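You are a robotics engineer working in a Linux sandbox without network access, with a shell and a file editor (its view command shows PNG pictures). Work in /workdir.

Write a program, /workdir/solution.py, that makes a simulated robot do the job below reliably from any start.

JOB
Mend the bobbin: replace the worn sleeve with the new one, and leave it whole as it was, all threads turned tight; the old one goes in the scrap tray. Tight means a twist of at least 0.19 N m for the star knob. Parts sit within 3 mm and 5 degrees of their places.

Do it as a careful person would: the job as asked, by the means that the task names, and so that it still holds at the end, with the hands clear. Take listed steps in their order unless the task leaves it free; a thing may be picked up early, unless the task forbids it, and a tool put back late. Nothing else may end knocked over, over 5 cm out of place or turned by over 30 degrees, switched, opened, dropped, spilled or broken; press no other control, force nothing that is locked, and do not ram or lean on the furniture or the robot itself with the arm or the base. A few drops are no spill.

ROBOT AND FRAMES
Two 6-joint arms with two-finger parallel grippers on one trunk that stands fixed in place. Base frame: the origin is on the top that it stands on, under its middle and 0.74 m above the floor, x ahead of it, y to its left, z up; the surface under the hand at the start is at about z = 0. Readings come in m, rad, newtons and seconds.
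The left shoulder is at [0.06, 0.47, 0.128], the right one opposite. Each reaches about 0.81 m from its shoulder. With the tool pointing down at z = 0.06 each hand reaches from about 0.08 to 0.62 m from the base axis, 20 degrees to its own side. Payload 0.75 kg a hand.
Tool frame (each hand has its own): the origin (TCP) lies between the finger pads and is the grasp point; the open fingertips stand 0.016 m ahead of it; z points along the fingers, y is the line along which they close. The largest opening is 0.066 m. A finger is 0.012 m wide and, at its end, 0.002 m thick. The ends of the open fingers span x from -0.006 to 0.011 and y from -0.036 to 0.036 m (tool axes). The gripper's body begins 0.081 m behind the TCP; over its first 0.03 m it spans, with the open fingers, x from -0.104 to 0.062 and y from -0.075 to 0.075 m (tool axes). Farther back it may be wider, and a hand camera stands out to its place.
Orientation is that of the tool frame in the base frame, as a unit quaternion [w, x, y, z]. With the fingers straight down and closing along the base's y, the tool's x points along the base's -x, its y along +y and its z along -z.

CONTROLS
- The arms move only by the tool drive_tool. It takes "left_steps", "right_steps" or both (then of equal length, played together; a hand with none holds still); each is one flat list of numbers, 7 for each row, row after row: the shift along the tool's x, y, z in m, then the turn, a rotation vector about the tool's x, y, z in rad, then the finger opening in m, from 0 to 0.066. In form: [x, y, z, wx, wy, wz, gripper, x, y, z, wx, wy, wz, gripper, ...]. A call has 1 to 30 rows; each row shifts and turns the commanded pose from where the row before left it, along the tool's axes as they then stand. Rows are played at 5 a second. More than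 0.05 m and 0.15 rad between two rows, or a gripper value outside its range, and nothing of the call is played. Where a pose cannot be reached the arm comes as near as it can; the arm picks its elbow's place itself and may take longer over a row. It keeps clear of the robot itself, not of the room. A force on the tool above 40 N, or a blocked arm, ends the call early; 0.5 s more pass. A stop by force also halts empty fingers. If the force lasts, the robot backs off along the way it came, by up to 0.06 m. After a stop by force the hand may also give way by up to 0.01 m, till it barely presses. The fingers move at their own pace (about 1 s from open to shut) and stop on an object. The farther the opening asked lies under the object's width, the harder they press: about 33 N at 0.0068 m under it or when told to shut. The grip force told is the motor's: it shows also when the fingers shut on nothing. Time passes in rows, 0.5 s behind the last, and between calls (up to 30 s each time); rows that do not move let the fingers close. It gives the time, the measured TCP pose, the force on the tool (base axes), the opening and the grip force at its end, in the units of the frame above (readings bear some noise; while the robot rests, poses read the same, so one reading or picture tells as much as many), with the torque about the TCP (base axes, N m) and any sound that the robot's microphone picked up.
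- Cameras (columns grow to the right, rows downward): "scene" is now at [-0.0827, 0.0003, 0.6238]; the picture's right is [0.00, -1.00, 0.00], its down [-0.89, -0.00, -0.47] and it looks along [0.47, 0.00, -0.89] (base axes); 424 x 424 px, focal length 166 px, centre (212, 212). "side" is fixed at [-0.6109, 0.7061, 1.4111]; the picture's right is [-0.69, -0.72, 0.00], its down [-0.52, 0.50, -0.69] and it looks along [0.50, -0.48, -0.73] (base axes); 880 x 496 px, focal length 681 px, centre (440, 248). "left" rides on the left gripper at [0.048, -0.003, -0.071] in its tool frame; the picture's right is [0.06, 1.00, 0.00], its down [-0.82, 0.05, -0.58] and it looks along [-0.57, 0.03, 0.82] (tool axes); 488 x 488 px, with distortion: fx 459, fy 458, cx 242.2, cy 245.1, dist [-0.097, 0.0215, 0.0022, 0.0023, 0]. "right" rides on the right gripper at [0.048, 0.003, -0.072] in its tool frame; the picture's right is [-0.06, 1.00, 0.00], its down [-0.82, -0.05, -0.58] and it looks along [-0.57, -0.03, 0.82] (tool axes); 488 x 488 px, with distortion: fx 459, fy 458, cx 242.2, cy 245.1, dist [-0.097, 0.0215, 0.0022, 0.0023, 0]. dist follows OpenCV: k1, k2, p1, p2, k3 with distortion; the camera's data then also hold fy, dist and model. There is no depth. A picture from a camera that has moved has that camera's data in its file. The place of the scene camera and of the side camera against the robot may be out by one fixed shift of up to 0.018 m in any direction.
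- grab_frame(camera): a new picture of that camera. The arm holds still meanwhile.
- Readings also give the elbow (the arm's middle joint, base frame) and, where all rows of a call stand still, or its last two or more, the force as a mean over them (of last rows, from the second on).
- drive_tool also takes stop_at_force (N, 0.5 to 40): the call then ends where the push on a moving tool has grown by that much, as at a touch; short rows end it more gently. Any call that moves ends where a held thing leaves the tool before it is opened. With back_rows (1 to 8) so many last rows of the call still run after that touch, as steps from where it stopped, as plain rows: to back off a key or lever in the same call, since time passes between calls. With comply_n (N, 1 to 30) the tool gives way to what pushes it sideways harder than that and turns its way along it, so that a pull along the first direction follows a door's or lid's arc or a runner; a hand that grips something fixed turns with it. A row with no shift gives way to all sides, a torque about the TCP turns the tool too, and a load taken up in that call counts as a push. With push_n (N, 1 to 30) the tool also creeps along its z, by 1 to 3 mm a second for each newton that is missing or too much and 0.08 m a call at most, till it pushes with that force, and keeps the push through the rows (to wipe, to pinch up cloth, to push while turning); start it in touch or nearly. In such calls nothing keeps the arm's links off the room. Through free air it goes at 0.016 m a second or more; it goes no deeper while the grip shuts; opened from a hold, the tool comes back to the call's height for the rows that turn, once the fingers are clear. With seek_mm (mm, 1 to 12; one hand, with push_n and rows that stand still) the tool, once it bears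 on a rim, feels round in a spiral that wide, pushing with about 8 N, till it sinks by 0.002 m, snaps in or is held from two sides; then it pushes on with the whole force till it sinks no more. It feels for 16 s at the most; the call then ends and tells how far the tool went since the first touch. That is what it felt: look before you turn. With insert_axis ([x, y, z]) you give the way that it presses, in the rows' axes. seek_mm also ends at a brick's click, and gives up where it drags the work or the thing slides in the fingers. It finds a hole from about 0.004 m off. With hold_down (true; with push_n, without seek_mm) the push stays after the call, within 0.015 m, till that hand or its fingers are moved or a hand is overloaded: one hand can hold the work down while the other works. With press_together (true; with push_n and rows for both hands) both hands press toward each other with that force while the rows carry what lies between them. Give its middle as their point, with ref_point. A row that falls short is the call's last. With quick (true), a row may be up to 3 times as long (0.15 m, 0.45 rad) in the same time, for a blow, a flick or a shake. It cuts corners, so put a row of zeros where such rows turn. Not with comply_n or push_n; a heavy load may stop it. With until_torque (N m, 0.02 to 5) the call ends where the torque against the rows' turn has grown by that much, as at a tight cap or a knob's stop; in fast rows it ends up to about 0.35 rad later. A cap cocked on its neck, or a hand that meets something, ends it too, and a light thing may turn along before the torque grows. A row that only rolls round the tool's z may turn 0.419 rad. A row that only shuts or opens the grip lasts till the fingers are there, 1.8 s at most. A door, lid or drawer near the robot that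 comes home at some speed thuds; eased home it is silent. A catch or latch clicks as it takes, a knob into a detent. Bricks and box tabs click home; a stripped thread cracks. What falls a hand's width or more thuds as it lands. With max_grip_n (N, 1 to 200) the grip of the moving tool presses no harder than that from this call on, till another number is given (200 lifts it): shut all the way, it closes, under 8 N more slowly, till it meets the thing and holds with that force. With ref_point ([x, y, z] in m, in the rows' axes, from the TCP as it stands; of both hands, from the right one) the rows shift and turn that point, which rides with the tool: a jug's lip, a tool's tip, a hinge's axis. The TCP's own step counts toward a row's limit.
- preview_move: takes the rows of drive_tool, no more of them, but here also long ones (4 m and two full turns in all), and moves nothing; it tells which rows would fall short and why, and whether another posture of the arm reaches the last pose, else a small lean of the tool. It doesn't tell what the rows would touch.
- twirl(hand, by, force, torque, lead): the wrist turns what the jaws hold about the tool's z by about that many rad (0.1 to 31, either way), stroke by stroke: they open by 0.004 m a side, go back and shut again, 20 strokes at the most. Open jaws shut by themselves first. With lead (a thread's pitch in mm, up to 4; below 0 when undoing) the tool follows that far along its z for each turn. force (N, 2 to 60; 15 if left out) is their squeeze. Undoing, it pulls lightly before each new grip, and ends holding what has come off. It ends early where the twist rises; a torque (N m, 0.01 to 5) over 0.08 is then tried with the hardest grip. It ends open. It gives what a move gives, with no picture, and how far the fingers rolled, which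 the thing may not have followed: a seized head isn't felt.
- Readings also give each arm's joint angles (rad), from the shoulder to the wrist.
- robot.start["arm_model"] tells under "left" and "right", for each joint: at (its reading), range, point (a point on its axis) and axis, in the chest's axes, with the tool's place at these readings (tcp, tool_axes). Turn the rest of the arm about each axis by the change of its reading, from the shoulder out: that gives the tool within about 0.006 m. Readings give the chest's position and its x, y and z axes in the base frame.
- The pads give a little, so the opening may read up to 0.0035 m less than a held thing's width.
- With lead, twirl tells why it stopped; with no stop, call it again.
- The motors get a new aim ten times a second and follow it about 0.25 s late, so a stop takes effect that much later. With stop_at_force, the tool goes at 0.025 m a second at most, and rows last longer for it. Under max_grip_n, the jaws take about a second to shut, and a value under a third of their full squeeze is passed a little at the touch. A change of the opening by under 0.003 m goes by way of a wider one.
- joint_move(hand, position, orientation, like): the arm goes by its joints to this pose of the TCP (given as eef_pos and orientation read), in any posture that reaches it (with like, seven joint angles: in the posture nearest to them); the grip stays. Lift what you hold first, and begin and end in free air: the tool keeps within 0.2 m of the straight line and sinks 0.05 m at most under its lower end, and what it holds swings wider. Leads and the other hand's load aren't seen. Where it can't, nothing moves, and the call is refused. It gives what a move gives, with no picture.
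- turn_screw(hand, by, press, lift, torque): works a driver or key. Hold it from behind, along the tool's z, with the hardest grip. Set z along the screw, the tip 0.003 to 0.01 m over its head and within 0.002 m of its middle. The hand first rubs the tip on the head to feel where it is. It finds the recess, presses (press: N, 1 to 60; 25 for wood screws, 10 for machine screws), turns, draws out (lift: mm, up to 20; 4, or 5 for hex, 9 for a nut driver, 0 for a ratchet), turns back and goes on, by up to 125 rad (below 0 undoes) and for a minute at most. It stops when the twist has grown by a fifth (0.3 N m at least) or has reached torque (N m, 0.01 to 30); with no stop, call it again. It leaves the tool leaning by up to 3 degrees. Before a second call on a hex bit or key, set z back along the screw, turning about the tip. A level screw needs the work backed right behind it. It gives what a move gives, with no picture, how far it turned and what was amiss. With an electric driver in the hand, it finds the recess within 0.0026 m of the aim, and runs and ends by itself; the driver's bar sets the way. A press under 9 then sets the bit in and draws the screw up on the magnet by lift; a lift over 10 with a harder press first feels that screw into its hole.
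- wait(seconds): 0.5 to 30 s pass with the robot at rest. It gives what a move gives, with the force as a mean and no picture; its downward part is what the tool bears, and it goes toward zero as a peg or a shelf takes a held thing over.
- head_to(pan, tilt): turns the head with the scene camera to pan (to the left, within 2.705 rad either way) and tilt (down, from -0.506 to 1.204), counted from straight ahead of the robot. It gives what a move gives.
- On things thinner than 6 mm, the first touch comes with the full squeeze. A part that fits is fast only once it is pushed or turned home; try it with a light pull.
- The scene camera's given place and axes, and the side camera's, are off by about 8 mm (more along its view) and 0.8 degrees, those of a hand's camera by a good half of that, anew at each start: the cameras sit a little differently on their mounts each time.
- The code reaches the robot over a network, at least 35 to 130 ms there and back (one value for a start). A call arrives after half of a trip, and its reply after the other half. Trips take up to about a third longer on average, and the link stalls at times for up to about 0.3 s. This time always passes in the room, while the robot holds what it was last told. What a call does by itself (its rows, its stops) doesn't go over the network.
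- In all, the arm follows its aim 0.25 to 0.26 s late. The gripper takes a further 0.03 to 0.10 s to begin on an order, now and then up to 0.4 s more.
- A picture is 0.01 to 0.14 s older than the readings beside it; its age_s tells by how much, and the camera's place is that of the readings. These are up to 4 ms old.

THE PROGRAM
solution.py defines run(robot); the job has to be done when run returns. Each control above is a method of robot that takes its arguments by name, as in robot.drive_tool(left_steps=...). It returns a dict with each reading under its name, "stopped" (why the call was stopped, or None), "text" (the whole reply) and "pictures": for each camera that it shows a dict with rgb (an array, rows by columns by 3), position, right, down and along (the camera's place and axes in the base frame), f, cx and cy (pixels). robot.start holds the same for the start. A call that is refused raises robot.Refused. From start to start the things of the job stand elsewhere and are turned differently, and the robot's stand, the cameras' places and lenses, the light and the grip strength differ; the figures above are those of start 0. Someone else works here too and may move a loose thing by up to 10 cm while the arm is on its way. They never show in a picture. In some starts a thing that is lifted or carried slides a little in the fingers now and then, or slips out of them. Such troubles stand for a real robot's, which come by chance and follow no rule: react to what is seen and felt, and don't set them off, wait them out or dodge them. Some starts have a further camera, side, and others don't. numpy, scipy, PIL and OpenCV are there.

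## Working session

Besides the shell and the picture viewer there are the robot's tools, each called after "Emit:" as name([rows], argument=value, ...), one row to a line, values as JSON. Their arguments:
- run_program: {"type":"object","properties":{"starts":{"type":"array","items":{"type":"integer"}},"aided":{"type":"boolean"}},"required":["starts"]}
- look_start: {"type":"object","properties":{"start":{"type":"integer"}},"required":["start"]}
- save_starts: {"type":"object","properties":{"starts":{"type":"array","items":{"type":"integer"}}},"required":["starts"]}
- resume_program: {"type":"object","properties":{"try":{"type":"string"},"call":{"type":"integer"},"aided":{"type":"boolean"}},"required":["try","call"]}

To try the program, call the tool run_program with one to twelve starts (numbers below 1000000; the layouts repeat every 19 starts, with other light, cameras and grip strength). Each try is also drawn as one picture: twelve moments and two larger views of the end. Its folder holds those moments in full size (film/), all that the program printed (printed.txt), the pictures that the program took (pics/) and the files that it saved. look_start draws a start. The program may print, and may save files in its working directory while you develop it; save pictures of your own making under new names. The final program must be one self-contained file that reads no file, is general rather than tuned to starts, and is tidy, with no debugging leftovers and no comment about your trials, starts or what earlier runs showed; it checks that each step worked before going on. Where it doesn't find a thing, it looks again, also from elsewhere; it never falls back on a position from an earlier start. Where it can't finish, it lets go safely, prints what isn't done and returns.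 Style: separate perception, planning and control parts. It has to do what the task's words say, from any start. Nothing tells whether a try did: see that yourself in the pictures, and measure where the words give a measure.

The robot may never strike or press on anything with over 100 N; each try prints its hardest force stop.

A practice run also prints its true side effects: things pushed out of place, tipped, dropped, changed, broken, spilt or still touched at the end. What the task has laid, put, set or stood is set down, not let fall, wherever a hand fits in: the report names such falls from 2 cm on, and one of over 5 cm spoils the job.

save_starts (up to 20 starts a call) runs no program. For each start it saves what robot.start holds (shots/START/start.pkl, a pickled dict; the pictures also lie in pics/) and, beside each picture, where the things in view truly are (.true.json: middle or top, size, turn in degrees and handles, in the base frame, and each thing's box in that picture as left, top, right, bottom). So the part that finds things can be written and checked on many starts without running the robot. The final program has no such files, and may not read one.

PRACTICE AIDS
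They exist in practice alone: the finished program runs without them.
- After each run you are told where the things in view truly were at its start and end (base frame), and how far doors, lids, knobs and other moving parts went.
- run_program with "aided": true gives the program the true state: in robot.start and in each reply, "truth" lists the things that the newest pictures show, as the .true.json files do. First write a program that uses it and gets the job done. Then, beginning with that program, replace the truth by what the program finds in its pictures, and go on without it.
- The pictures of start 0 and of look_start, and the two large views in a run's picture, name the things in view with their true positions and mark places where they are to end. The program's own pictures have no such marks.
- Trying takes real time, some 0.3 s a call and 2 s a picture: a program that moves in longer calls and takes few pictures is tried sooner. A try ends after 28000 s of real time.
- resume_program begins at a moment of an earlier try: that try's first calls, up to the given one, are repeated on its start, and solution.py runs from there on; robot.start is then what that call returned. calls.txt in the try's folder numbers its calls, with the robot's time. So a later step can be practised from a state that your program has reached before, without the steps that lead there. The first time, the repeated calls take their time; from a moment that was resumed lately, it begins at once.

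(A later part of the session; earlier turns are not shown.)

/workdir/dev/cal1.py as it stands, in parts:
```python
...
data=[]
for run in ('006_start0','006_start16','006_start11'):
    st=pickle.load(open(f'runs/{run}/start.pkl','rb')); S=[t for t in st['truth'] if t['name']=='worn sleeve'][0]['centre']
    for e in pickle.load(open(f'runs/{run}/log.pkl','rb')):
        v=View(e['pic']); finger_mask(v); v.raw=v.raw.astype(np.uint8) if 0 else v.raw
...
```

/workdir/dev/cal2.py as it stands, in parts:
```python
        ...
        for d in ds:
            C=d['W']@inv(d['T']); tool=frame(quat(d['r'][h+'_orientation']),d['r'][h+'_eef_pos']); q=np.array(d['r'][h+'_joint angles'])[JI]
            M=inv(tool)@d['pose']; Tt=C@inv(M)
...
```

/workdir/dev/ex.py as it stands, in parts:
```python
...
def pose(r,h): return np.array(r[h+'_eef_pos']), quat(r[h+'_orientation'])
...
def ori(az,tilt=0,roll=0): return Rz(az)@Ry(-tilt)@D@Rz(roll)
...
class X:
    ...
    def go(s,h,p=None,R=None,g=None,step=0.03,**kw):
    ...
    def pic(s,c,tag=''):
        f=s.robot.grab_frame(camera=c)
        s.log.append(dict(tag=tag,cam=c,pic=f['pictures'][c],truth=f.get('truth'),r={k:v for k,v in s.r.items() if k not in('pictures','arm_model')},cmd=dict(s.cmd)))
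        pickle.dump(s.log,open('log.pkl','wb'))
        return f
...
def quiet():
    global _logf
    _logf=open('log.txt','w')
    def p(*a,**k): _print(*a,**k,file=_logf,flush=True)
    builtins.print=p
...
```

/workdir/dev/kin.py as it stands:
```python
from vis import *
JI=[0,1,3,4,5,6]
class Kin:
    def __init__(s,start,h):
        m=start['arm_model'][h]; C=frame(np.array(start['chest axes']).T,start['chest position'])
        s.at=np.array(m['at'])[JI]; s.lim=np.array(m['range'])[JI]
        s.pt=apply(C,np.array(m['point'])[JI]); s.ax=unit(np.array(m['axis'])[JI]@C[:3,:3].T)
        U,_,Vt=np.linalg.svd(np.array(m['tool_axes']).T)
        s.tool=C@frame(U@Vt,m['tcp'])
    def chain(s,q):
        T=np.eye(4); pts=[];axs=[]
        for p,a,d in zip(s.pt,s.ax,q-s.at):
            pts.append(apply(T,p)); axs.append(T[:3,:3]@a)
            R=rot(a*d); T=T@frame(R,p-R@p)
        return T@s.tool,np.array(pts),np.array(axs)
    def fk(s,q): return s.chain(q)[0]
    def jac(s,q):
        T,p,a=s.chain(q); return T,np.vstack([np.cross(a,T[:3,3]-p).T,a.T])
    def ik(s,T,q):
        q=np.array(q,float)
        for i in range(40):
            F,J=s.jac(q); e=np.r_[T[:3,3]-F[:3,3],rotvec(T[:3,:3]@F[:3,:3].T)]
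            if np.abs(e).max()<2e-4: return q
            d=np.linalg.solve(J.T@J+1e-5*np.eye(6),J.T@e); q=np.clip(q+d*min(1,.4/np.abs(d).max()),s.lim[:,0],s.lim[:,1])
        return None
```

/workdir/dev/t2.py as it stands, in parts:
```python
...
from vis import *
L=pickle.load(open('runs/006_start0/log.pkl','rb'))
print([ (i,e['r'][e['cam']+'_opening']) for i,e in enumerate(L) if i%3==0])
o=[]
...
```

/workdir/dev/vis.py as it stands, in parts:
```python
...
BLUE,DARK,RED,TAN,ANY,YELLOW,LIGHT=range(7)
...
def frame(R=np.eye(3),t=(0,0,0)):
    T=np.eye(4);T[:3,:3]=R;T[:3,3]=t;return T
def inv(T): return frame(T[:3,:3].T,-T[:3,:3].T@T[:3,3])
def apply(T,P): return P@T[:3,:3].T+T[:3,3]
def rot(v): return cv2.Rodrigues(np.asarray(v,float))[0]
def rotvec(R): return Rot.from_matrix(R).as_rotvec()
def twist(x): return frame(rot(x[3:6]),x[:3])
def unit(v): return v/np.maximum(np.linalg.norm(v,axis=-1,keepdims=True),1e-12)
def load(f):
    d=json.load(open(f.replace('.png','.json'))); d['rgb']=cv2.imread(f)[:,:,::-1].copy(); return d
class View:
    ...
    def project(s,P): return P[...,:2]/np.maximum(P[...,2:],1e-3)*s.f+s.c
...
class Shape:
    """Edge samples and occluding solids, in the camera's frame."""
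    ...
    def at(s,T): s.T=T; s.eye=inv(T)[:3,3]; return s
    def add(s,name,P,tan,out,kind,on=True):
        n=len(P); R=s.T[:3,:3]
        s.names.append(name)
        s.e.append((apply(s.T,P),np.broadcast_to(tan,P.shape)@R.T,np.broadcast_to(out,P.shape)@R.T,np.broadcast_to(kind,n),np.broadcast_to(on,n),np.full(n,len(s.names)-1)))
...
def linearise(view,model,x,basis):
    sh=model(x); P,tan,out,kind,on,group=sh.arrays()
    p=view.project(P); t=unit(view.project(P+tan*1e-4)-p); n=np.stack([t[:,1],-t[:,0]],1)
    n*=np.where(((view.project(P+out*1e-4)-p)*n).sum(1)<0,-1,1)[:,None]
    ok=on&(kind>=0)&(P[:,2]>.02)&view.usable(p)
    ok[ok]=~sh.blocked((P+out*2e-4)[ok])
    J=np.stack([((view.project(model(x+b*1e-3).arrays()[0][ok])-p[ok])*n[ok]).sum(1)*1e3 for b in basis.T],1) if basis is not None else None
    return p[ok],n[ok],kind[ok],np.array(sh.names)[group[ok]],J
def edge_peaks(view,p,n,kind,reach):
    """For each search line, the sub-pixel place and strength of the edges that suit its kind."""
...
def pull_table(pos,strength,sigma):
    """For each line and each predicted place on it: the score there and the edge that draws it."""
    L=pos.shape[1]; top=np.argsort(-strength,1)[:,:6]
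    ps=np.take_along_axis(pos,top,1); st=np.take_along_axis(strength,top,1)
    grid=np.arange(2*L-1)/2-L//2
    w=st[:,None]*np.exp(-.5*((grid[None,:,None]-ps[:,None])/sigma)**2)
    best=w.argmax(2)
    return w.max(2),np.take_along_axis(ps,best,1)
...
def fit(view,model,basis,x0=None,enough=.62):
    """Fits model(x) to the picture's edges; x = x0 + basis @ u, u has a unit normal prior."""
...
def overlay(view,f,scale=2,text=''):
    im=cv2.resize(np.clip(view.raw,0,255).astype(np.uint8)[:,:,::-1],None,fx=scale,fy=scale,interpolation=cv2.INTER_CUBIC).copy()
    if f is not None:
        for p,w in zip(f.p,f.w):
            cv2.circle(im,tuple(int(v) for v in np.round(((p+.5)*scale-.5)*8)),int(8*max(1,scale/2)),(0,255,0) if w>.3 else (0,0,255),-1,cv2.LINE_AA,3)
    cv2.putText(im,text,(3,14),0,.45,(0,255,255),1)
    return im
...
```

View /workdir/pics/m.png

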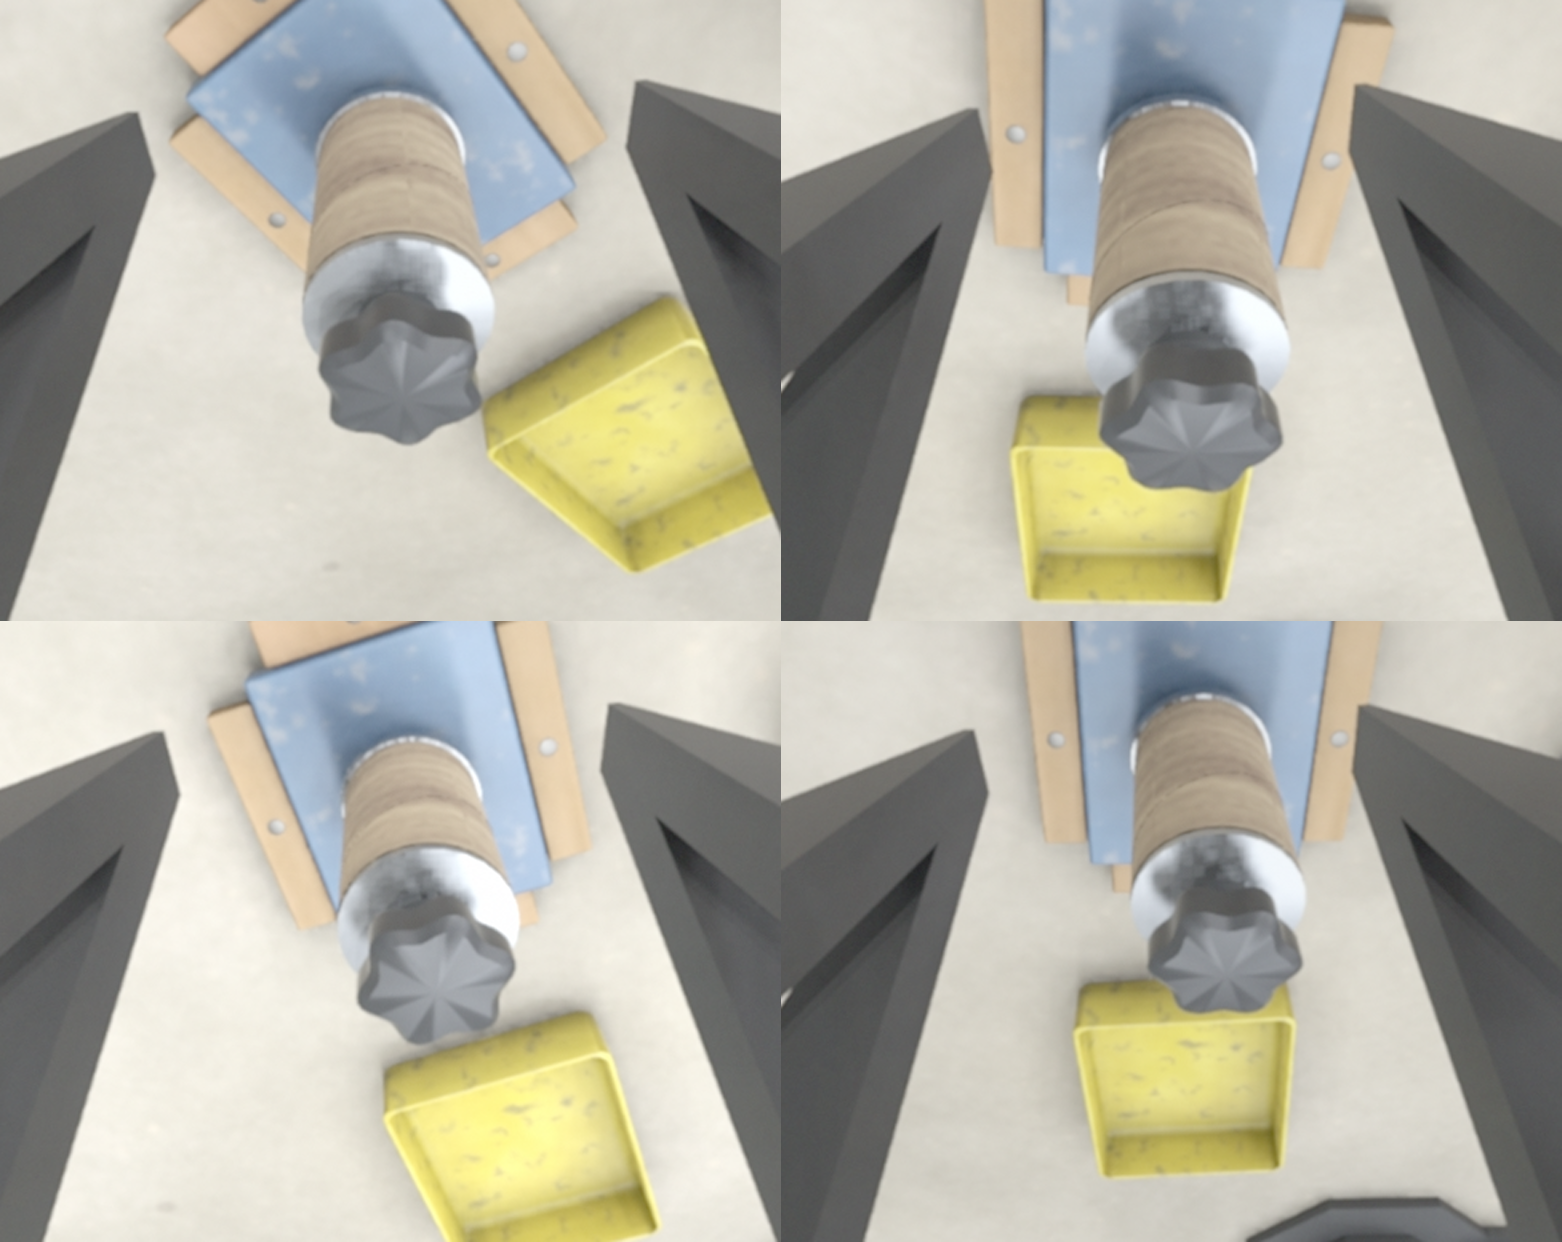

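```bash
cd /workdir; cat >> dev/vis.py <<'EOF'
FG=dict(xa=0.005,xb=-0.005,y0=0.0,tip=0.016,thick=0.002,bx=-0.05,by=0.0,ax=0.1,ay=0.3)
def draw_fingers(s,T,opening,g=FG):
    s.at(T)
    for side in (-1,1):
        y=side*(opening/2+g['y0']); B=np.array([g['xb'],y,g['tip']]); A=np.array([g['xa'],y,g['tip']]); A2=A+[0,side*g['thick'],0]
        for name,P0,d,out,n in (('inner',B,np.array([g['bx'],side*g['by'],-1])*.045,np.array([-1,-side,0]),24),('tip',A,B-A,np.array([0,-side,1]),12),('outer',A2,np.array([g['ax'],side*g['ay'],-1])*.02,np.array([1,side*.2,.3]),14)):
            u=(np.arange(n)+.7)/(n+.4); s.add(name,P0+u[:,None]*d,unit(d),out,DARK)
EOF
cat > dev/cal3.py <<'EOF'
import sys,time,pickle,os; sys.path.insert(0,'dev')
from vis import *
def quat(q): return Rot.from_quat([q[1],q[2],q[3],q[0]]).as_matrix()
groups=[]
def item(pic,r,h):
    v=View(pic); v.raw=v.raw.astype(np.uint8); tool=frame(quat(r[h+'_orientation']),r[h+'_eef_pos']); return dict(v=v,M=inv(tool)@v.pose,op=r[h+'_opening'])
for run in ('006_start0','006_start16','006_start11'):
    L=pickle.load(open(f'runs/{run}/log.pkl','rb'))
    for h in ('right','left'):
        groups.append((run+h,[item(e['pic'],e['r'],h) for e in [e for e in L if e['cam']==h][::3]+[e for e in L if e['cam']==h][1:3] if e['r'][h+'_opening']>0.02]))
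for i in range(19):
    s=pickle.load(open(f'shots/{i}/start.pkl','rb'))
    for h in ('right','left'): groups.append((str(i)+h,[item(s['pictures'][h],s,h)]))
for h in ('right','left'):
    Ms=[it['M'] for n,g in groups for it in g if n.endswith(h)]
    M=frame(Rot.from_matrix([m[:3,:3] for m in Ms]).mean().as_matrix(),np.mean([m[:3,3] for m in Ms],0)); print(h,M,np.std([m[:3,3] for m in Ms],0))
    for n,g in groups:
        if n.endswith(h):
            for it in g: it['M']=M
names=list(FG); names.remove('tip')
def mk(it,g0):
    def model(x):
        g=dict(g0)
        for i,n in enumerate(names[:len(x)-6]): g[n]=g0[n]+x[6+i]
        s=Shape(); draw_fingers(s,inv(it['M']@twist(x)),it['op'],g); return s
    return model
PB=np.diag([0.003]*3+[0.008]*3)
if os.path.exists('dev/FG.json'): FG.update(json.load(open('dev/FG.json')))
X={}
for k in range(7):
    n_=len(names); H=np.zeros((n_,n_)); b=np.zeros(n_); sup=[]; ims=[]
    B=np.diag([0.003]*3+[0.008]*3+[1e-3 if n in('xa','xb','y0','thick') else 0.05 for n in names])
    for name,g in groups:
        A=np.zeros((6+n_,)*2); gg=np.zeros(6+n_)
        if k<3:
            r=fit(g[-1]['v'],mk(g[-1],FG),PB); X[name]=r.x
            if len(ims)<8: ims.append(overlay(g[-1]['v'],r,1,name))
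        x=X[name]
        for it in g:
            p,n,kind,nm,J=linearise(it['v'],mk(it,FG),np.r_[x,np.zeros(n_)],B)
            pos,st=edge_peaks(it['v'],p,n,kind,16); sc,tg=pull_table(pos,st,[8,5,3,2,1.2,1,1][k]); w=sc[:,32]; res=tg[:,32]
            A+=J.T@(J*w[:,None]); gg+=J.T@(w*res); sup.append(w.mean())
        A[:6,:6]+=np.eye(6); gg[:6]-=x/np.diag(PB)
        Ai=np.linalg.inv(A[:6,:6]); H+=A[6:,6:]-A[6:,:6]@Ai@A[:6,6:]; b+=gg[6:]-A[6:,:6]@Ai@gg[:6]
        X[name+'_']=(Ai,A,gg)
    dx=np.linalg.solve(H+np.eye(n_)*.1,b)
    for name,g in groups:
        Ai,A,gg=X[name+'_']; X[name]=X[name]+np.diag(PB)*(Ai@(gg[:6]-A[:6,6:]@dx))
    for n,e in zip(names,dx*np.diag(B)[6:]): FG[n]+=float(e)
    print(np.percentile(sup,[0,5,25,50,75]),{n:round(FG[n]*1e3,2) for n in names})
json.dump(FG,open('dev/FG.json','w'))
for name,g in groups[:6]: print(name,(X[name][:3]*1e3).round(1),np.degrees(X[name][3:]).round(2))
A=np.array([X[n] for n,g in groups]); print(A.mean(0)*1e3,A.std(0)*1e3)
EOF
export OMP_NUM_THREADS=1 OPENBLAS_NUM_THREADS=1; time python3 dev/cal3.py
```

```text
right [[-0.059  -0.8168 -0.5739  0.0474]
 [ 0.9983 -0.048  -0.0343  0.003 ]
 [ 0.0005 -0.5749  0.8182 -0.0718]
 [ 0.      0.      0.      1.    ]] [0.0003 0.0003 0.0002]
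left [[ 0.0607 -0.8167 -0.5739  0.0474]
 [ 0.9982  0.0496  0.0349 -0.0028]
 [-0.     -0.575   0.8182 -0.0718]
 [ 0.      0.      0.      1.    ]] [0.0003 0.0003 0.0002]
[0.5023 0.6602 0.7873 0.8385 0.876 ] {'xa': 5.85, 'xb': -0.77, 'y0': -0.03, 'thick': 7.04, 'bx': -267.43, 'by': 65.56, 'ax': 421.31, 'ay': -382.64}
[0.6074 0.647  0.7332 0.8088 0.8766] {'xa': 6.61, 'xb': -0.39, 'y0': -0.14, 'thick': 6.14, 'bx': -359.61, 'by': 99.71, 'ax': 382.73, 'ay': -292.75}
[0.5631 0.6703 0.7414 0.8699 0.9297] {'xa': 7.13, 'xb': -0.61, 'y0': -0.14, 'thick': 4.58, 'bx': -368.31, 'by': 103.5, 'ax': 332.48, 'ay': -184.76}
[0.5678 0.6735 0.7819 0.8746 0.925 ] {'xa': 7.79, 'xb': -0.62, 'y0': -0.14, 'thick': 3.07, 'bx': -367.3, 'by': 103.13, 'ax': 287.87, 'ay': -84.01}
[0.4667 0.6237 0.7515 0.8707 0.919 ] {'xa': 8.29, 'xb': -0.63, 'y0': -0.13, 'thick': 1.97, 'bx': -366.55, 'by': 102.91, 'ax': 253.92, 'ay': -10.33}
[0.3835 0.5632 0.7567 0.8753 0.917 ] {'xa': 8.69, 'xb': -0.64, 'y0': -0.13, 'thick': 1.16, 'bx': -366.31, 'by': 102.78, 'ax': 225.99, 'ay': 43.73}
[0.362  0.5401 0.7772 0.8789 0.9137] {'xa': 8.98, 'xb': -0.65, 'y0': -0.13, 'thick': 0.63, 'bx': -366.13, 'by': 102.67, 'ax': 205.61, 'ay': 80.95}
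006_start0right [ 0.9 -1.2 -3.1] [ 0.   -0.56  0.27]
006_start0left [ 1.7 -3.9 -4.4] [-0.06  0.78  0.28]
006_start16right [4.8 2.  4.2] [-0.   -0.29  0.03]
006_start16left [-0.3 -2.3  0.4] [ 0.18  0.12 -0.41]
006_start11right [-1.9  0.7 -1.7] [ 0.13 -0.04  0.33]
006_start11left [ 0.9 -4.1  0.5] [0.52 0.22 0.1 ]
[ 0.6569 -0.2208  0.3109 -0.5649  0.6279  1.266 ] [2.6612 2.5581 4.4782 4.3696 6.4351 4.5117]
real	0m12.816s
user	0m12.576s
sys	0m0.377s
```

```bash
cd /workdir; export OMP_NUM_THREADS=1 OPENBLAS_NUM_THREADS=1; sed -i 's/dx=np.linalg.solve(H+np.eye(n_)\*.1,b)/dx=np.linalg.solve(H+np.eye(n_)*.001,b)/; s/\[8,5,3,2,1.2,1,1\]\[k\]/[4,3,3,2,2,1.5,1][k]/' dev/cal3.py; echo "montage(ims,4)" >> dev/cal3.py; python3 - <<'EOF'
import json
g=json.load(open('/workdir/dev/FG.json')); g.update(xa=0.009,thick=0.001,ax=0.1,ay=0.25); json.dump(g,open('/workdir/dev/FG.json','w'))
EOF
python3 dev/cal3.py | tail -14
```

```text
[0.4918 0.7255 0.8618 0.9137 0.9467] {'xa': 8.33, 'xb': -0.8, 'y0': -0.11, 'thick': 1.88, 'bx': -366.93, 'by': 102.18, 'ax': 272.02, 'ay': -60.14}
[0.4695 0.7072 0.8617 0.9079 0.9436] {'xa': 8.66, 'xb': -0.78, 'y0': -0.13, 'thick': 1.11, 'bx': -367.29, 'by': 102.77, 'ax': 229.59, 'ay': 24.12}
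[0.4696 0.7347 0.8674 0.9102 0.9405] {'xa': 8.97, 'xb': -0.82, 'y0': -0.13, 'thick': 0.58, 'bx': -366.97, 'by': 102.78, 'ax': 195.96, 'ay': 79.37}
[0.4223 0.7174 0.8516 0.9033 0.9276] {'xa': 9.18, 'xb': -0.82, 'y0': -0.13, 'thick': 0.26, 'bx': -366.74, 'by': 102.69, 'ax': 179.32, 'ay': 105.63}
[0.4221 0.7207 0.8504 0.9075 0.9331] {'xa': 9.12, 'xb': -0.83, 'y0': -0.13, 'thick': 0.41, 'bx': -366.58, 'by': 102.68, 'ax': 182.76, 'ay': 96.03}
[0.3979 0.6953 0.8357 0.8882 0.9178] {'xa': 9.16, 'xb': -0.83, 'y0': -0.13, 'thick': 0.27, 'bx': -366.36, 'by': 102.63, 'ax': 180.05, 'ay': 105.92}
[0.3735 0.6086 0.7918 0.8643 0.8998] {'xa': 9.12, 'xb': -0.83, 'y0': -0.13, 'thick': 0.25, 'bx': -366.15, 'by': 102.55, 'ax': 182.12, 'ay': 108.92}
006_start0right [ 0.9 -1.  -3.1] [-0.01 -0.51  0.25]
006_start0left [ 1.7 -3.7 -4.3] [-0.05  0.76  0.29]
006_start16right [4.8 2.2 4.3] [ 0.05 -0.29  0.02]
006_start16left [-0.3 -2.1  0.5] [ 0.23  0.09 -0.39]
006_start11right [-1.9  0.9 -1.6] [ 0.15 -0.03  0.32]
006_start11left [ 0.9 -3.8  0.6] [0.57 0.21 0.11]
[ 0.5877 -0.2997  0.4241 -0.6381  0.6828  1.2024] [2.422  2.39   4.6789 4.1832 6.0446 4.2595]Traceback (most recent call last):
  File "/workdir/dev/cal3.py", line 54, in <module>
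    montage(ims,4)
    ~~~~~~~^^^^^^^
  File "/workdir/dev/vis.py", line 211, in montage
    cv2.imwrite(out,np.vstack([np.hstack(ims[i:i+cols]) for i in range(0,len(ims),cols)]))
                    ~~~~~~~~~^^^^^^^^^^^^^^^^^^^^^^^^^^^^^^^^^^^^^^^^^^^^^^^^^^^^^^^^^^^^
    return _nx.concatenate(arrs, 0, dtype=dtype, casting=casting)
           ~~~~~~~~~~~~~~~^^^^^^^^^^^^^^^^^^^^^^^^^^^^^^^^^^^^^^^
ValueError: need at least one array to concatenate
```

View /workdir/pics/m.png

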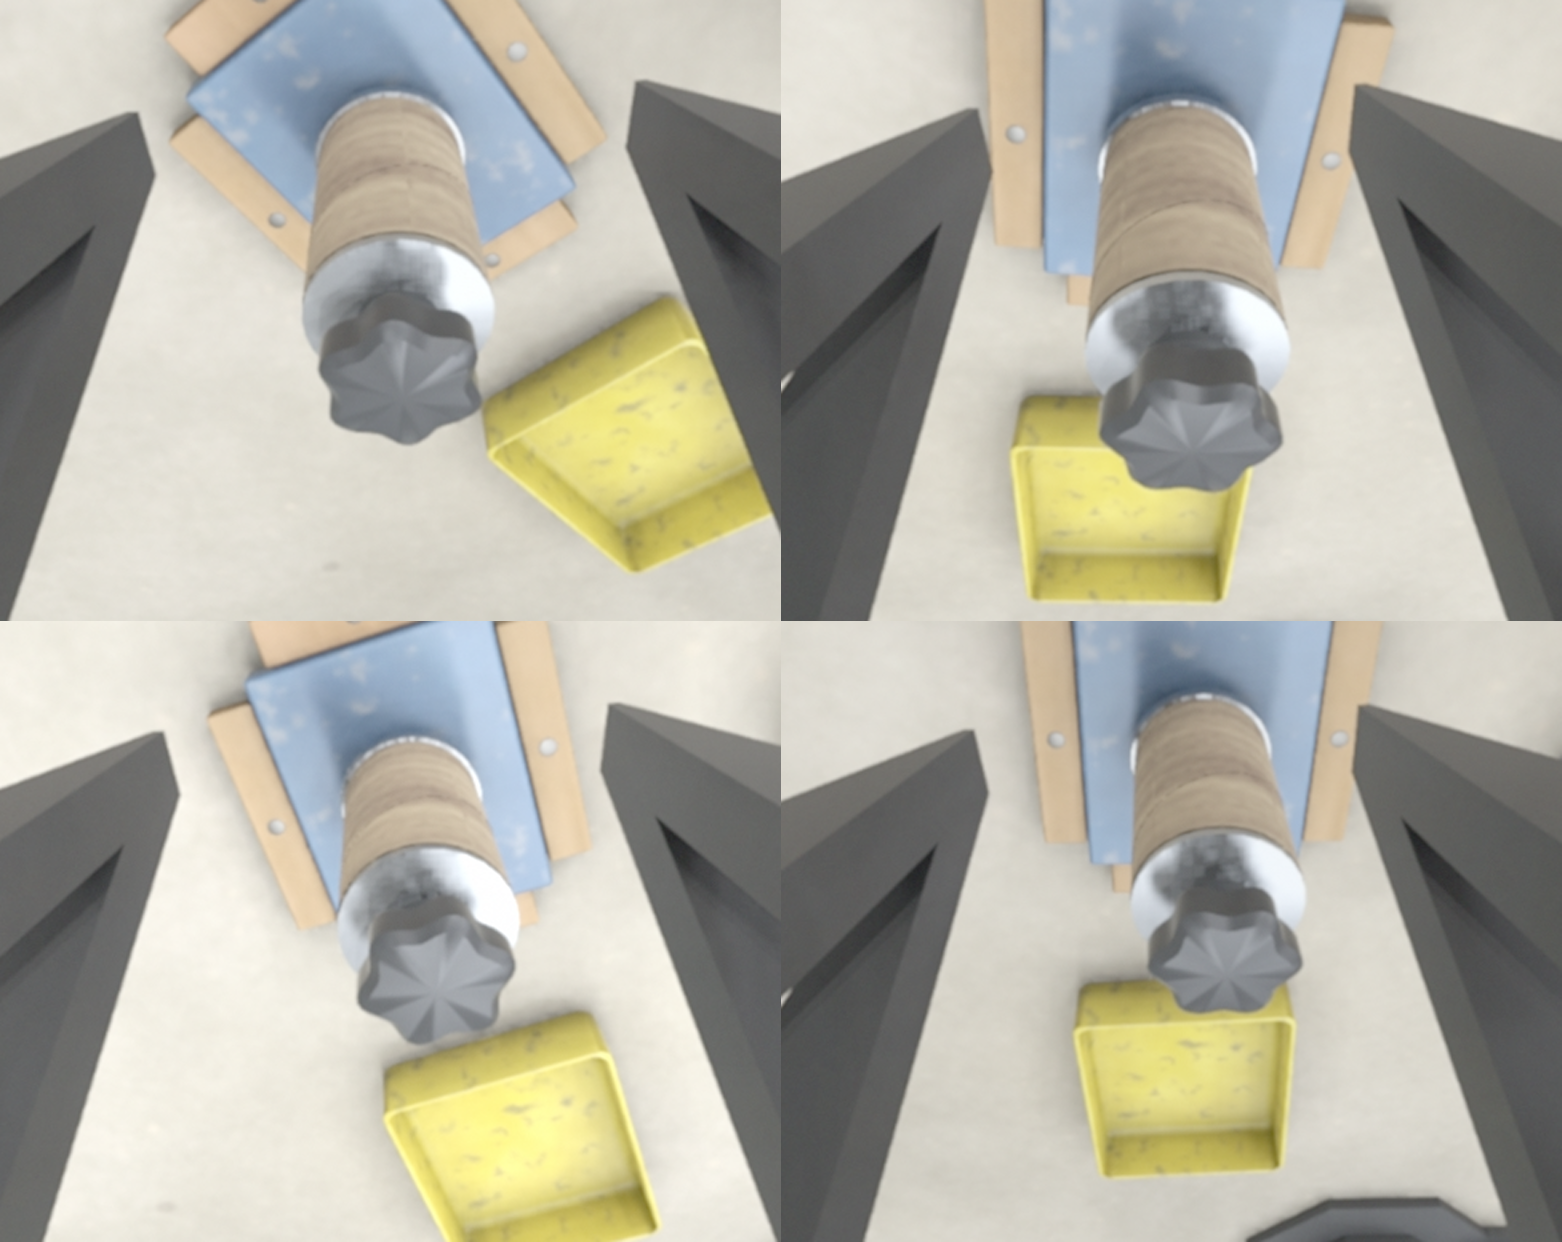

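```bash
cd /workdir; export OMP_NUM_THREADS=1 OPENBLAS_NUM_THREADS=1; sed -i '$d' dev/cal3.py; cat > dev/cal4.py <<'EOF'
import sys,pickle; sys.path.insert(0,'dev')
from kin import *
D=pickle.load(open('dev/cal1.pkl','rb'))
def quat(q): return Rot.from_quat([q[1],q[2],q[3],q[0]]).as_matrix()
MO={'006_start0right':[ 0.9,-1.,-3.1,-0.01,-0.51,0.25],'006_start0left':[ 1.7,-3.7,-4.3,-0.05,0.76,0.29],'006_start16right':[4.8,2.2,4.3,0.05,-0.29,0.02],'006_start16left':[-0.3,-2.1,0.5,0.23,0.09,-0.39],'006_start11right':[-1.9,0.9,-1.6,0.15,-0.03,0.32],'006_start11left':[0.9,-3.8,0.6,0.57,0.21,0.11]}
from scipy.optimize import least_squares
for run in ('006_start0','006_start16','006_start11'):
    st=pickle.load(open(f'runs/{run}/start.pkl','rb'))
    for h in ('right','left'):
        K=Kin(st,h); ds=[d for d in D if d['run']==run and d['cam']==h and d['sup']>0.6]
        M0=inv(frame(quat(st[h+'_orientation']),st[h+'_eef_pos']))@View(st['pictures'][h]).pose
        for d in ds:
            d['C']=d['W']@inv(d['T']); d['tool']=d['pose']@inv(M0); q=np.array(d['r'][h+'_joint angles'])[JI]; d['q']=K.ik(d['tool'],q)
            T,p,a=K.chain(d['q'])
            coms=[(1,.5*(p[1]+p[2]),.8),(2,.5*(p[2]+p[4]),.8),(4,.5*(p[4]+T[:3,3]),.3),(5,apply(T,np.array([0,0,-.1])),.6)]
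            d['tau']=np.array([sum(a[j]@np.cross(c-p[j],[0,0,-9.81*m]) for k,c,m in coms if k>=j) for j in range(6)])
            qc=K.ik(frame(d['cmd'][h][1],d['cmd'][h][0]),q); d['lag']=qc-d['q']
        m=np.array(MO[run+h]); m=np.r_[m[:3]*1e-3,np.radians(m[3:])]
        for mode in ('off','grav','scale','lag','all'):
            def dq(d,x):
                o=x[:6].copy()
                if mode in('grav','all'): o+=x[12:18]*d['tau']
                if mode in('scale','all'): o+=x[18:24]*(d['q']-ds[0]['q'])
                if mode in('lag','all'): o+=x[24:30]*np.tanh(d['lag']/0.005)
                return o
            def res(x):
                o=[]
                for d in ds:
                    F=K.fk(d['q']+dq(d,x))
                    Tt=d['C']@inv(M0@twist(m+x[6:12]))
                    o.append(np.r_[(Tt[:3,3]-F[:3,3])*1e3,np.degrees(rotvec(Tt[:3,:3]@F[:3,:3].T))*3])
                return np.r_[np.ravel(o),x[:6]/0.05,x[6:9]/0.002,x[9:12]/0.008,x[12:]/0.02]
            s=least_squares(res,np.zeros(30),max_nfev=5); r=s.fun[:-30].reshape(-1,6)
            print(run,h,mode,'res',(r.std(0)/[1,1,1,3,3,3]).round(2),'mount',(s.x[6:9]*1e3).round(1),np.degrees(s.x[9:12]).round(2), np.degrees(s.x[12:]).round(1) if mode=='all' else '')
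            if run=='006_start16' and h=='right' and mode=='off':
                for d,e in zip(ds,r):
                    if np.abs(e).max()>2: print('      ',d['q'].round(2),round(d['sup'],2),e.round(1))
EOF
python3 dev/cal4.py
```

```text
006_start0 right off res [0.36 0.31 0.44 0.12 0.07 0.12] mount [-0.1 -0.  -0.9] [0.16 0.18 0.03] 
006_start0 right grav res [0.35 0.31 0.31 0.11 0.05 0.12] mount [-0.2 -0.1 -0.5] [0.2  0.17 0.03] 
006_start0 right scale res [0.29 0.28 0.31 0.09 0.05 0.12] mount [-0.2 -0.2  0.1] [0.21 0.16 0.02] 
006_start0 right lag res [0.35 0.31 0.44 0.12 0.06 0.11] mount [-0.2  0.1 -0.9] [0.16 0.17 0.03] 
006_start0 right all res [0.27 0.27 0.28 0.09 0.05 0.09] mount [-0.3 -0.2  0.1] [0.2  0.16 0.03] [ 0.  -0.  -0.2  0.3  0.1  0.   0.4  0.3 -0.2 -0.6 -0.4 -0.   0.1 -0.   0.   0.   0.   0.3]
006_start0 left off res [0.26 0.21 0.4  0.19 0.11 0.15] mount [0.4 0.  0.2] [ 0.25 -0.12 -0.06] 
006_start0 left grav res [0.24 0.24 0.32 0.11 0.08 0.15] mount [ 0.5 -0.7  1.3] [ 0.29 -0.09 -0.05] 
006_start0 left scale res [0.21 0.18 0.27 0.08 0.07 0.13] mount [ 0.6 -0.6  0.7] [ 0.28 -0.09 -0.06] 
006_start0 left lag res [0.26 0.23 0.4  0.19 0.11 0.15] mount [0.4 0.  0.2] [ 0.26 -0.12 -0.07] 
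006_start0 left all res [0.19 0.17 0.25 0.08 0.06 0.13] mount [ 0.6 -0.6  0.6] [ 0.28 -0.07 -0.05] [ 0.   0.   0.1  0.5  0.3 -0.  -0.2 -0.5 -0.6 -0.6 -0.9  0.1  0.   0.   0.   0.1  0.  -0.1]
006_start16 right off res [0.81 0.95 1.11 0.23 0.24 0.26] mount [ 2.  -0.3 -0. ] [0.3  0.13 0.02] 
       [ 1.02  0.32  1.22 -0.    1.61 -1.45] 0.71 [ 3.  -3.2  0.9  1.2  1.7 -0.4]
       [ 0.87 -0.07  1.95  0.39  0.8  -2.21] 0.76 [-0.1 -0.2  3.  -2.1 -2.5  0.9]
       [ 1.03 -0.14  2.1   0.35  0.78 -0.76] 0.71 [ 0.7 -0.4  2.1 -1.3 -1.5 -1.1]
       [ 1.36  0.62  0.75 -0.01  1.77  2.38] 0.74 [-1.4 -1.4 -2.9 -0.2 -0.2 -0.4]
       [ 1.25 -0.    1.7   0.17  1.27  0.6 ] 0.71 [ 0.5 -1.4 -0.7  0.3 -0.8  2.4]
006_start16 right grav res [0.79 0.97 0.75 0.21 0.16 0.25] mount [ 1.9 -0.6  0.8] [0.38 0.13 0.03] 
006_start16 right scale res [0.75 0.8  0.73 0.18 0.17 0.24] mount [ 1.8 -0.5  1.6] [0.39 0.13 0.03] 
006_start16 right lag res [0.81 0.93 1.09 0.23 0.23 0.26] mount [ 1.9 -0.3 -0.1] [0.28 0.14 0.03] 
006_start16 right all res [0.75 0.78 0.62 0.16 0.17 0.24] mount [ 1.7 -0.6  1.7] [0.38 0.14 0.04] [-0.  -0.  -0.4  0.8  0.4 -0.   1.   0.4 -0.5 -1.  -0.6  0.   0.1 -0.1  0.  -0.1  0.1 -0. ]
006_start16 left off res [0.21 0.39 0.35 0.21 0.12 0.14] mount [ 0.4 -0.1 -0.2] [ 0.1  -0.11 -0.12] 
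006_start16 left grav res [0.23 0.4  0.29 0.13 0.1  0.13] mount [ 0.4 -0.9  1. ] [ 0.14 -0.09 -0.1 ] 
006_start16 left scale res [0.2  0.39 0.33 0.1  0.1  0.13] mount [ 0.4 -1.1  0.9] [ 0.11 -0.1  -0.11] 
006_start16 left lag res [0.2  0.4  0.35 0.2  0.12 0.13] mount [ 0.4 -0.1 -0.1] [ 0.11 -0.11 -0.12] 
006_start16 left all res [0.2  0.4  0.27 0.1  0.1  0.12] mount [ 0.3 -1.1  1. ] [ 0.12 -0.08 -0.1 ] [ 0.   0.1  0.   0.4  0.1  0.  -0.2 -0.3 -0.1 -0.5 -0.6 -0.  -0.   0.   0.  -0.   0.   0.1]
006_start11 right off res [0.57 0.47 0.52 0.13 0.18 0.35] mount [-0.5  0.8 -1.6] [0.17 0.05 0.04] 
006_start11 right grav res [0.55 0.52 0.29 0.1  0.15 0.33] mount [-0.5  0.1 -1.1] [0.12 0.06 0.04] 
006_start11 right scale res [0.61 0.47 0.3  0.09 0.15 0.27] mount [-0.7 -0.5 -1.1] [0.07 0.06 0.04] 
006_start11 right lag res [0.52 0.44 0.54 0.14 0.17 0.32] mount [-0.7  0.8 -1.8] [0.16 0.06 0.05] 
006_start11 right all res [0.53 0.45 0.31 0.09 0.15 0.26] mount [-0.8 -0.5 -1.2] [0.06 0.07 0.06] [-0.  -0.1  0.   0.5 -0.   0.  -0.5 -0.2 -0.2 -0.8 -0.7 -0.1 -0.1  0.   0.   0.3  0.  -0.2]
006_start11 left off res [0.26 0.26 0.46 0.14 0.05 0.16] mount [-0.8  1.2 -0.6] [ 0.27 -0.07 -0.04] 
006_start11 left grav res [0.28 0.25 0.46 0.13 0.05 0.15] mount [-0.7  1.1 -0.4] [ 0.27 -0.06 -0.04] 
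006_start11 left scale res [0.25 0.28 0.47 0.1  0.05 0.11] mount [-0.8  1.2  0.4] [ 0.25 -0.06 -0.04] 
006_start11 left lag res [0.26 0.25 0.43 0.14 0.05 0.12] mount [-0.8  1.2 -0.5] [ 0.27 -0.09 -0.06] 
006_start11 left all res [0.25 0.25 0.43 0.11 0.05 0.1 ] mount [-0.8  1.2  0.5] [ 0.25 -0.08 -0.05] [-0.   0.1 -0.1 -0.1  0.2  0.   0.5 -0.4 -0.  -0.1 -0.3 -0.1  0.  -0.  -0.  -0.3 -0.  -0.1]
```

```bash
cd /workdir; cat > solution.py <<'EOF'
import sys; sys.path.insert(0,'/workdir/dev')
from ex import *
from kin import Kin, JI, frame
def run(robot):
    quiet()
    x=X(robot); out={}
    for h,sg in (('right',-1),('left',1)):
        K=Kin(robot.start,h)
        x.go(h,[0.2,sg*0.12 if h=='left' else -0.05,0.2],ori(-sg*70,0 if h=='right' else 25)) if h=='right' else (x.go('right',[0.2,-0.3,0.3]),x.go(h,[0.2,0.0,0.22],ori(-70,25)))
        q0=K.ik(frame(x.cmd[h][1],x.cmd[h][0]),np.array(x.r[h+'_joint angles'])[JI]); rec=[]
        seq=[0]*3+list(np.arange(1,11)*0.004)+[0.04]*3+list(0.04-np.arange(1,16)*0.004)+list(-0.02+np.arange(1,26)*0.0015)+[0.05,0,-0.05,0,0.05,0,-0.05,0]
        for s in seq:
            T=K.fk(q0+s*np.array([1,-1,1,1,1,1])); x.go(h,T[:3,3],T[:3,:3])
            p,R=pose(x.r,h)
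            rec.append(np.r_[s,(np.array(x.r[h+'_joint angles'])[JI]-q0)*[1,-1,1,1,1,1],x.r[h+'_force']])
        out[h]=np.array(rec)
        if h=='right': x.go('left',[0.25,0.3,0.3])
    pickle.dump(out,open('out.pkl','wb'))
EOF
sed -i "s/    x=X(robot); out={}/    x=X(robot); out={}; x.go('left',[0.25,0.3,0.3])/" solution.py
```

```text
(no output)
```

Emit:
run_program(starts=[0])

```text
start 0: the program ran to its end; ended at 116 s after 133 calls; force stops 0; side effects: none; picture: runs/007_start0/film.png
truly, at the start (base frame, m): new sleeve middle [0.248, -0.271, 0.044], turned -35.0 degrees; star knob middle [0.215, -0.03, 0.135], turned -90.0 degrees; worn sleeve middle [0.215, -0.03, 0.074], turned -90.0 degrees; drum scrap top [0.215, 0.2, 0.004], turned -87.0 degrees; bobbin stand middle [0.215, -0.03, 0.067], turned -90.0 degrees; scrap tray middle [0.215, 0.2, 0.018], turned -87.0 degrees; leaflet middle [0.548, -0.406, 0.133], turned -87.0 degrees
truly, at the end (base frame, m): new sleeve middle [0.248, -0.271, 0.044], turned -35.0 degrees; star knob middle [0.215, -0.03, 0.135], turned -90.0 degrees; worn sleeve middle [0.215, -0.03, 0.074], turned -90.0 degrees; drum scrap top [0.215, 0.2, 0.004], turned -87.0 degrees; bobbin stand middle [0.215, -0.03, 0.067], turned -90.0 degrees; scrap tray middle [0.215, 0.2, 0.018], turned -87.0 degrees; leaflet middle [0.548, -0.406, 0.133], turned -87.0 degrees
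```

```bash
cd /workdir; python3 -c "
import pickle,numpy as np,glob
np.set_printoptions(linewidth=200,suppress=True,threshold=100000)
o=pickle.load(open(sorted(glob.glob('runs/*/out.pkl'))[-1],'rb'))
a=np.hstack([o['right'][:,:7],o['left'][:,1:7]])*1e3
for r in a: print('%5.1f |'%r[0],' '.join('%3.0f'%v for v in r[1:7]),'|',' '.join('%3.0f'%v for v in r[7:]))
"
```

```text
  0.0 |   4  -1   0  -7  12   9 |   1   6   7 -10   9   6
  0.0 |   4  -1  -2  -7  12   9 |   1   6   7 -10   9   6
  0.0 |   4  -1  -2  -7  12   9 |   1   6   7 -10   9   6
  4.0 |   8  -1  -2  -7  10  11 |   6   6   7 -10   5  10
  8.0 |   9  -1  -2  -3  10  12 |  10   6   7  -9   5  15
 12.0 |  13  -1   3   7  10  16 |  13   6   9  -0   5  20
 16.0 |  16  -1  10   7  10  19 |  18   6  18   2  10  22
 20.0 |  22   1  10  10  22  25 |  22   6  20   4  14  25
 24.0 |  25   1  15  16  22  26 |  27   8  21   7  19  32
 28.0 |  29   6  21  19  25  30 |  32  13  25   7  24  41
 32.0 |  34  15  29  21  27  37 |  34  17  32  16  26  41
 36.0 |  37  17  31  24  31  40 |  38  20  35  19  30  45
 40.0 |  39  22  34  28  32  44 |  43  24  37  23  35  52
 40.0 |  43  24  38  30  32  46 |  43  26  39  25  36  48
 40.0 |  43  24  38  30  32  46 |  43  26  39  25  36  48
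 40.0 |  43  24  38  30  32  46 |  43  26  39  25  36  48
 36.0 |  41  25  38  30  32  44 |  43  26  39  28  38  41
 32.0 |  36  25  34  30  36  40 |  38  26  39  21  35  41
 28.0 |  34  25  31  21  36  39 |  32  26  39  21  30  34
 24.0 |  29  25  24  21  34  32 |  31  26  39  18  24  32
 20.0 |  27  24  24  14  24  32 |  25  26  28  12  24  25
 16.0 |  20  20  19  14  24  23 |  22  24  27  11  19  22
 12.0 |  18  17  15   7  17  21 |  18  22  27   4  12  17
  8.0 |  11  11  12   7  17  14 |  12  15  20   2  10  12
  4.0 |   9   8   7   0  10  12 |  12  13  18  -7   5  17
  0.0 |   4   1   1   0   8   7 |   5   8  11  -7   3   8
 -4.0 |   1   1   0  -7  -1   5 |   3   6  11 -12  -7   5
 -8.0 |  -6  -6  -6  -7  -1  -3 |  -2  -1   6 -12  -7  -1
-12.0 |  -6 -13 -14 -17  -2  -5 |  -4  -2   4 -17 -11  -2
-16.0 | -15 -13 -16 -17  -6 -12 |  -8  -6  -1 -23 -14  -8
-20.0 | -15 -20 -21 -24  -8 -12 | -15 -11  -3 -26 -19 -15
-18.5 | -15 -20 -21 -24 -11 -14 | -15 -11  -5 -28 -19 -15
-17.0 | -15 -20 -21 -24 -13 -12 | -15 -11  -5 -30 -19 -11
-15.5 | -13 -20 -20 -24 -15 -10 | -15 -13 -12 -28 -11 -11
-14.0 | -13 -20 -20 -21 -13 -10 | -13 -13 -12 -28 -11  -9
-12.5 | -12 -20 -20 -21 -13  -9 |  -9 -13 -12 -28 -11  -6
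-11.0 | -10 -20 -18 -19 -11  -9 |  -9 -13 -12 -26  -9  -4
 -9.5 |  -8 -20 -18 -17 -11  -5 |  -6 -13 -12 -26  -9  -2
 -8.0 |  -8 -18 -16 -14  -6  -5 |  -4 -13 -12 -26  -7   1
 -6.5 |  -6 -18 -14 -14  -6  -5 |  -4 -13 -10 -26  -7   5
 -5.0 |  -5 -18 -11 -14  -6  -2 |  -2 -13  -5 -14  -7   6
 -3.5 |  -3 -18  -7 -14  -6  -2 |  -2 -11  -3 -14  -7   6
 -2.0 |  -1 -18  -6  -9  -6  -0 |   1 -11   0 -14  -7  10
 -0.5 |   1 -18  -6  -9  -6   2 |   1 -11   0 -10  -5   5
  1.0 |   1 -16   0  -9  -6   4 |   1 -11   2  -9  -5   6
  2.5 |   2 -16   0  -3  -1   5 |   5  -9   7  -9  -5  10
  4.0 |   4 -16   0  -3  -1   7 |   5  -9   7  -5   3  10
  5.5 |   6 -15   0  -3  -1   9 |   6  -9   7  -5   5  13
  7.0 |   8 -11   3  -3  -1  11 |   8  -8   7  -5   5  17
  8.5 |   8 -11   3   2   5  12 |  10  -4  11  -5   5  18
 10.0 |   9 -11   5   2   5  14 |  12  -2  14  -5   5  20
 11.5 |  11  -8   8   2   5  14 |  13  -2  14  -3  12  22
 13.0 |  11  -8   8   7  10  16 |  15  -2  14  -3  14  25
 14.5 |  13  -8   8   7  10  18 |  18  -1  14  -3  14  27
 16.0 |  15  -4  14   7  10  19 |  18  -1  16   7  14  20
 17.5 |  18  -1  17   7  10  21 |  18   3  20   7  14  20
 50.0 |  53  25  36  38  50  51 |  53  36  51  35  43  55
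  0.0 |   4   1   1  -5   8   7 |   3  12  21  -5   0   8
-50.0 | -45 -48 -46 -54 -41 -45 | -44 -39 -33 -58 -44 -37
  0.0 |   6 -22  -6 -12  -6   5 |   5 -16  -1 -19  -7   8
 50.0 |  51  27  38  42  46  47 |  52  34  51  35  43  55
  0.0 |   2   5   5  -2   6   5 |   5  10  20  -7   2  13
-50.0 | -45 -44 -41 -54 -48 -47 | -48 -37 -29 -52 -51 -43
  0.0 |   2 -23  -9  -9  -2   4 |   1 -11   9 -14 -16   3
```

```bash
cd /workdir; cat dev/G.json; echo; cat dev/FG.json; echo; cat > dev/t3.py <<'EOF'
import sys,pickle; sys.path.insert(0,'dev')
from vis import *
# pole and leaflet geometry: draw guesses into the side and scene pictures
s=pickle.load(open('shots/5/start.pkl','rb')); o=[]
for cam,box,k in (('side',(330,40,660,400),2.4),('scene',(150,70,424,424),2.44)):
    v=View(s['pictures'][cam]); im=cv2.resize(v.raw.astype(np.uint8)[:,:,::-1],None,fx=k,fy=k,interpolation=cv2.INTER_CUBIC).copy()
    def line(a,b,c):
        p=(v.project(apply(inv(v.pose),np.array([a,b],float)))*k).astype(int); cv2.line(im,tuple(map(int,p[0])),tuple(map(int,p[1])),c,1)
    line([0,0,0],[0,0,0.05],(0,255,0)); line([0,0,0.05],[-0.12,0,0.45],(0,255,0))
    T=frame(rot([0,0,np.radians(5)]),(0.35,-0.312,0))
    for y in (-.21,.21):
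        line(*apply(T,np.array([[-.0965,y,0],[.0965,y,0]])),(0,0,255)); line(*apply(T,np.array([[-.0965,y,0],[.03,y,0.265]])),(0,0,255))
    line(*apply(T,np.array([[-.0965,-.21,0],[-.0965,.21,0]])),(0,0,255))
    o.append(im[int(box[1]*k):int(box[1]*k)+860,int(box[0]*k):int(box[2]*k)])
cv2.imwrite('pics/m.png',np.hstack(o))
EOF
python3 dev/t3.py
```

```text
{"plate_x": 0.05087426288239849, "plate_y": 0.06612604127639056, "plate_z": 0.011498234038228318, "collar_r": 0.02929300427921646, "collar_z0": 0.026, "collar_z": 0.027521664538210016, "drum_r": 0.025, "drum_z": 0.117, "cap_r": 0.023, "cap_z": 0.119, "stud_r": 0.004, "stud_z": 0.133, "sleeve_r": 0.0275, "bore_r": 0.0255, "sleeve_h": 0.088, "flange_r": 0.02691175347453997, "flange_h": 0.003134047332878196, "star_r": 0.01976292532454047, "star_a": 0.0017810026246159627, "star_b": 0, "star_z0": 0.01794115107120563, "star_z1": 0.029416437721118013, "star_z2": 0.03207827610943963, "star_k": 0.8574336612468906, "knob_z": 0.119}
{"xa": 0.009121719920895345, "xb": -0.0008285513130501652, "y0": -0.0001258761747171127, "tip": 0.016, "thick": 0.0002486027793814492, "bx": -0.36614954309501574, "by": 0.10255282055770917, "ax": 0.18211847580388624, "ay": 0.10892134833398602}
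```

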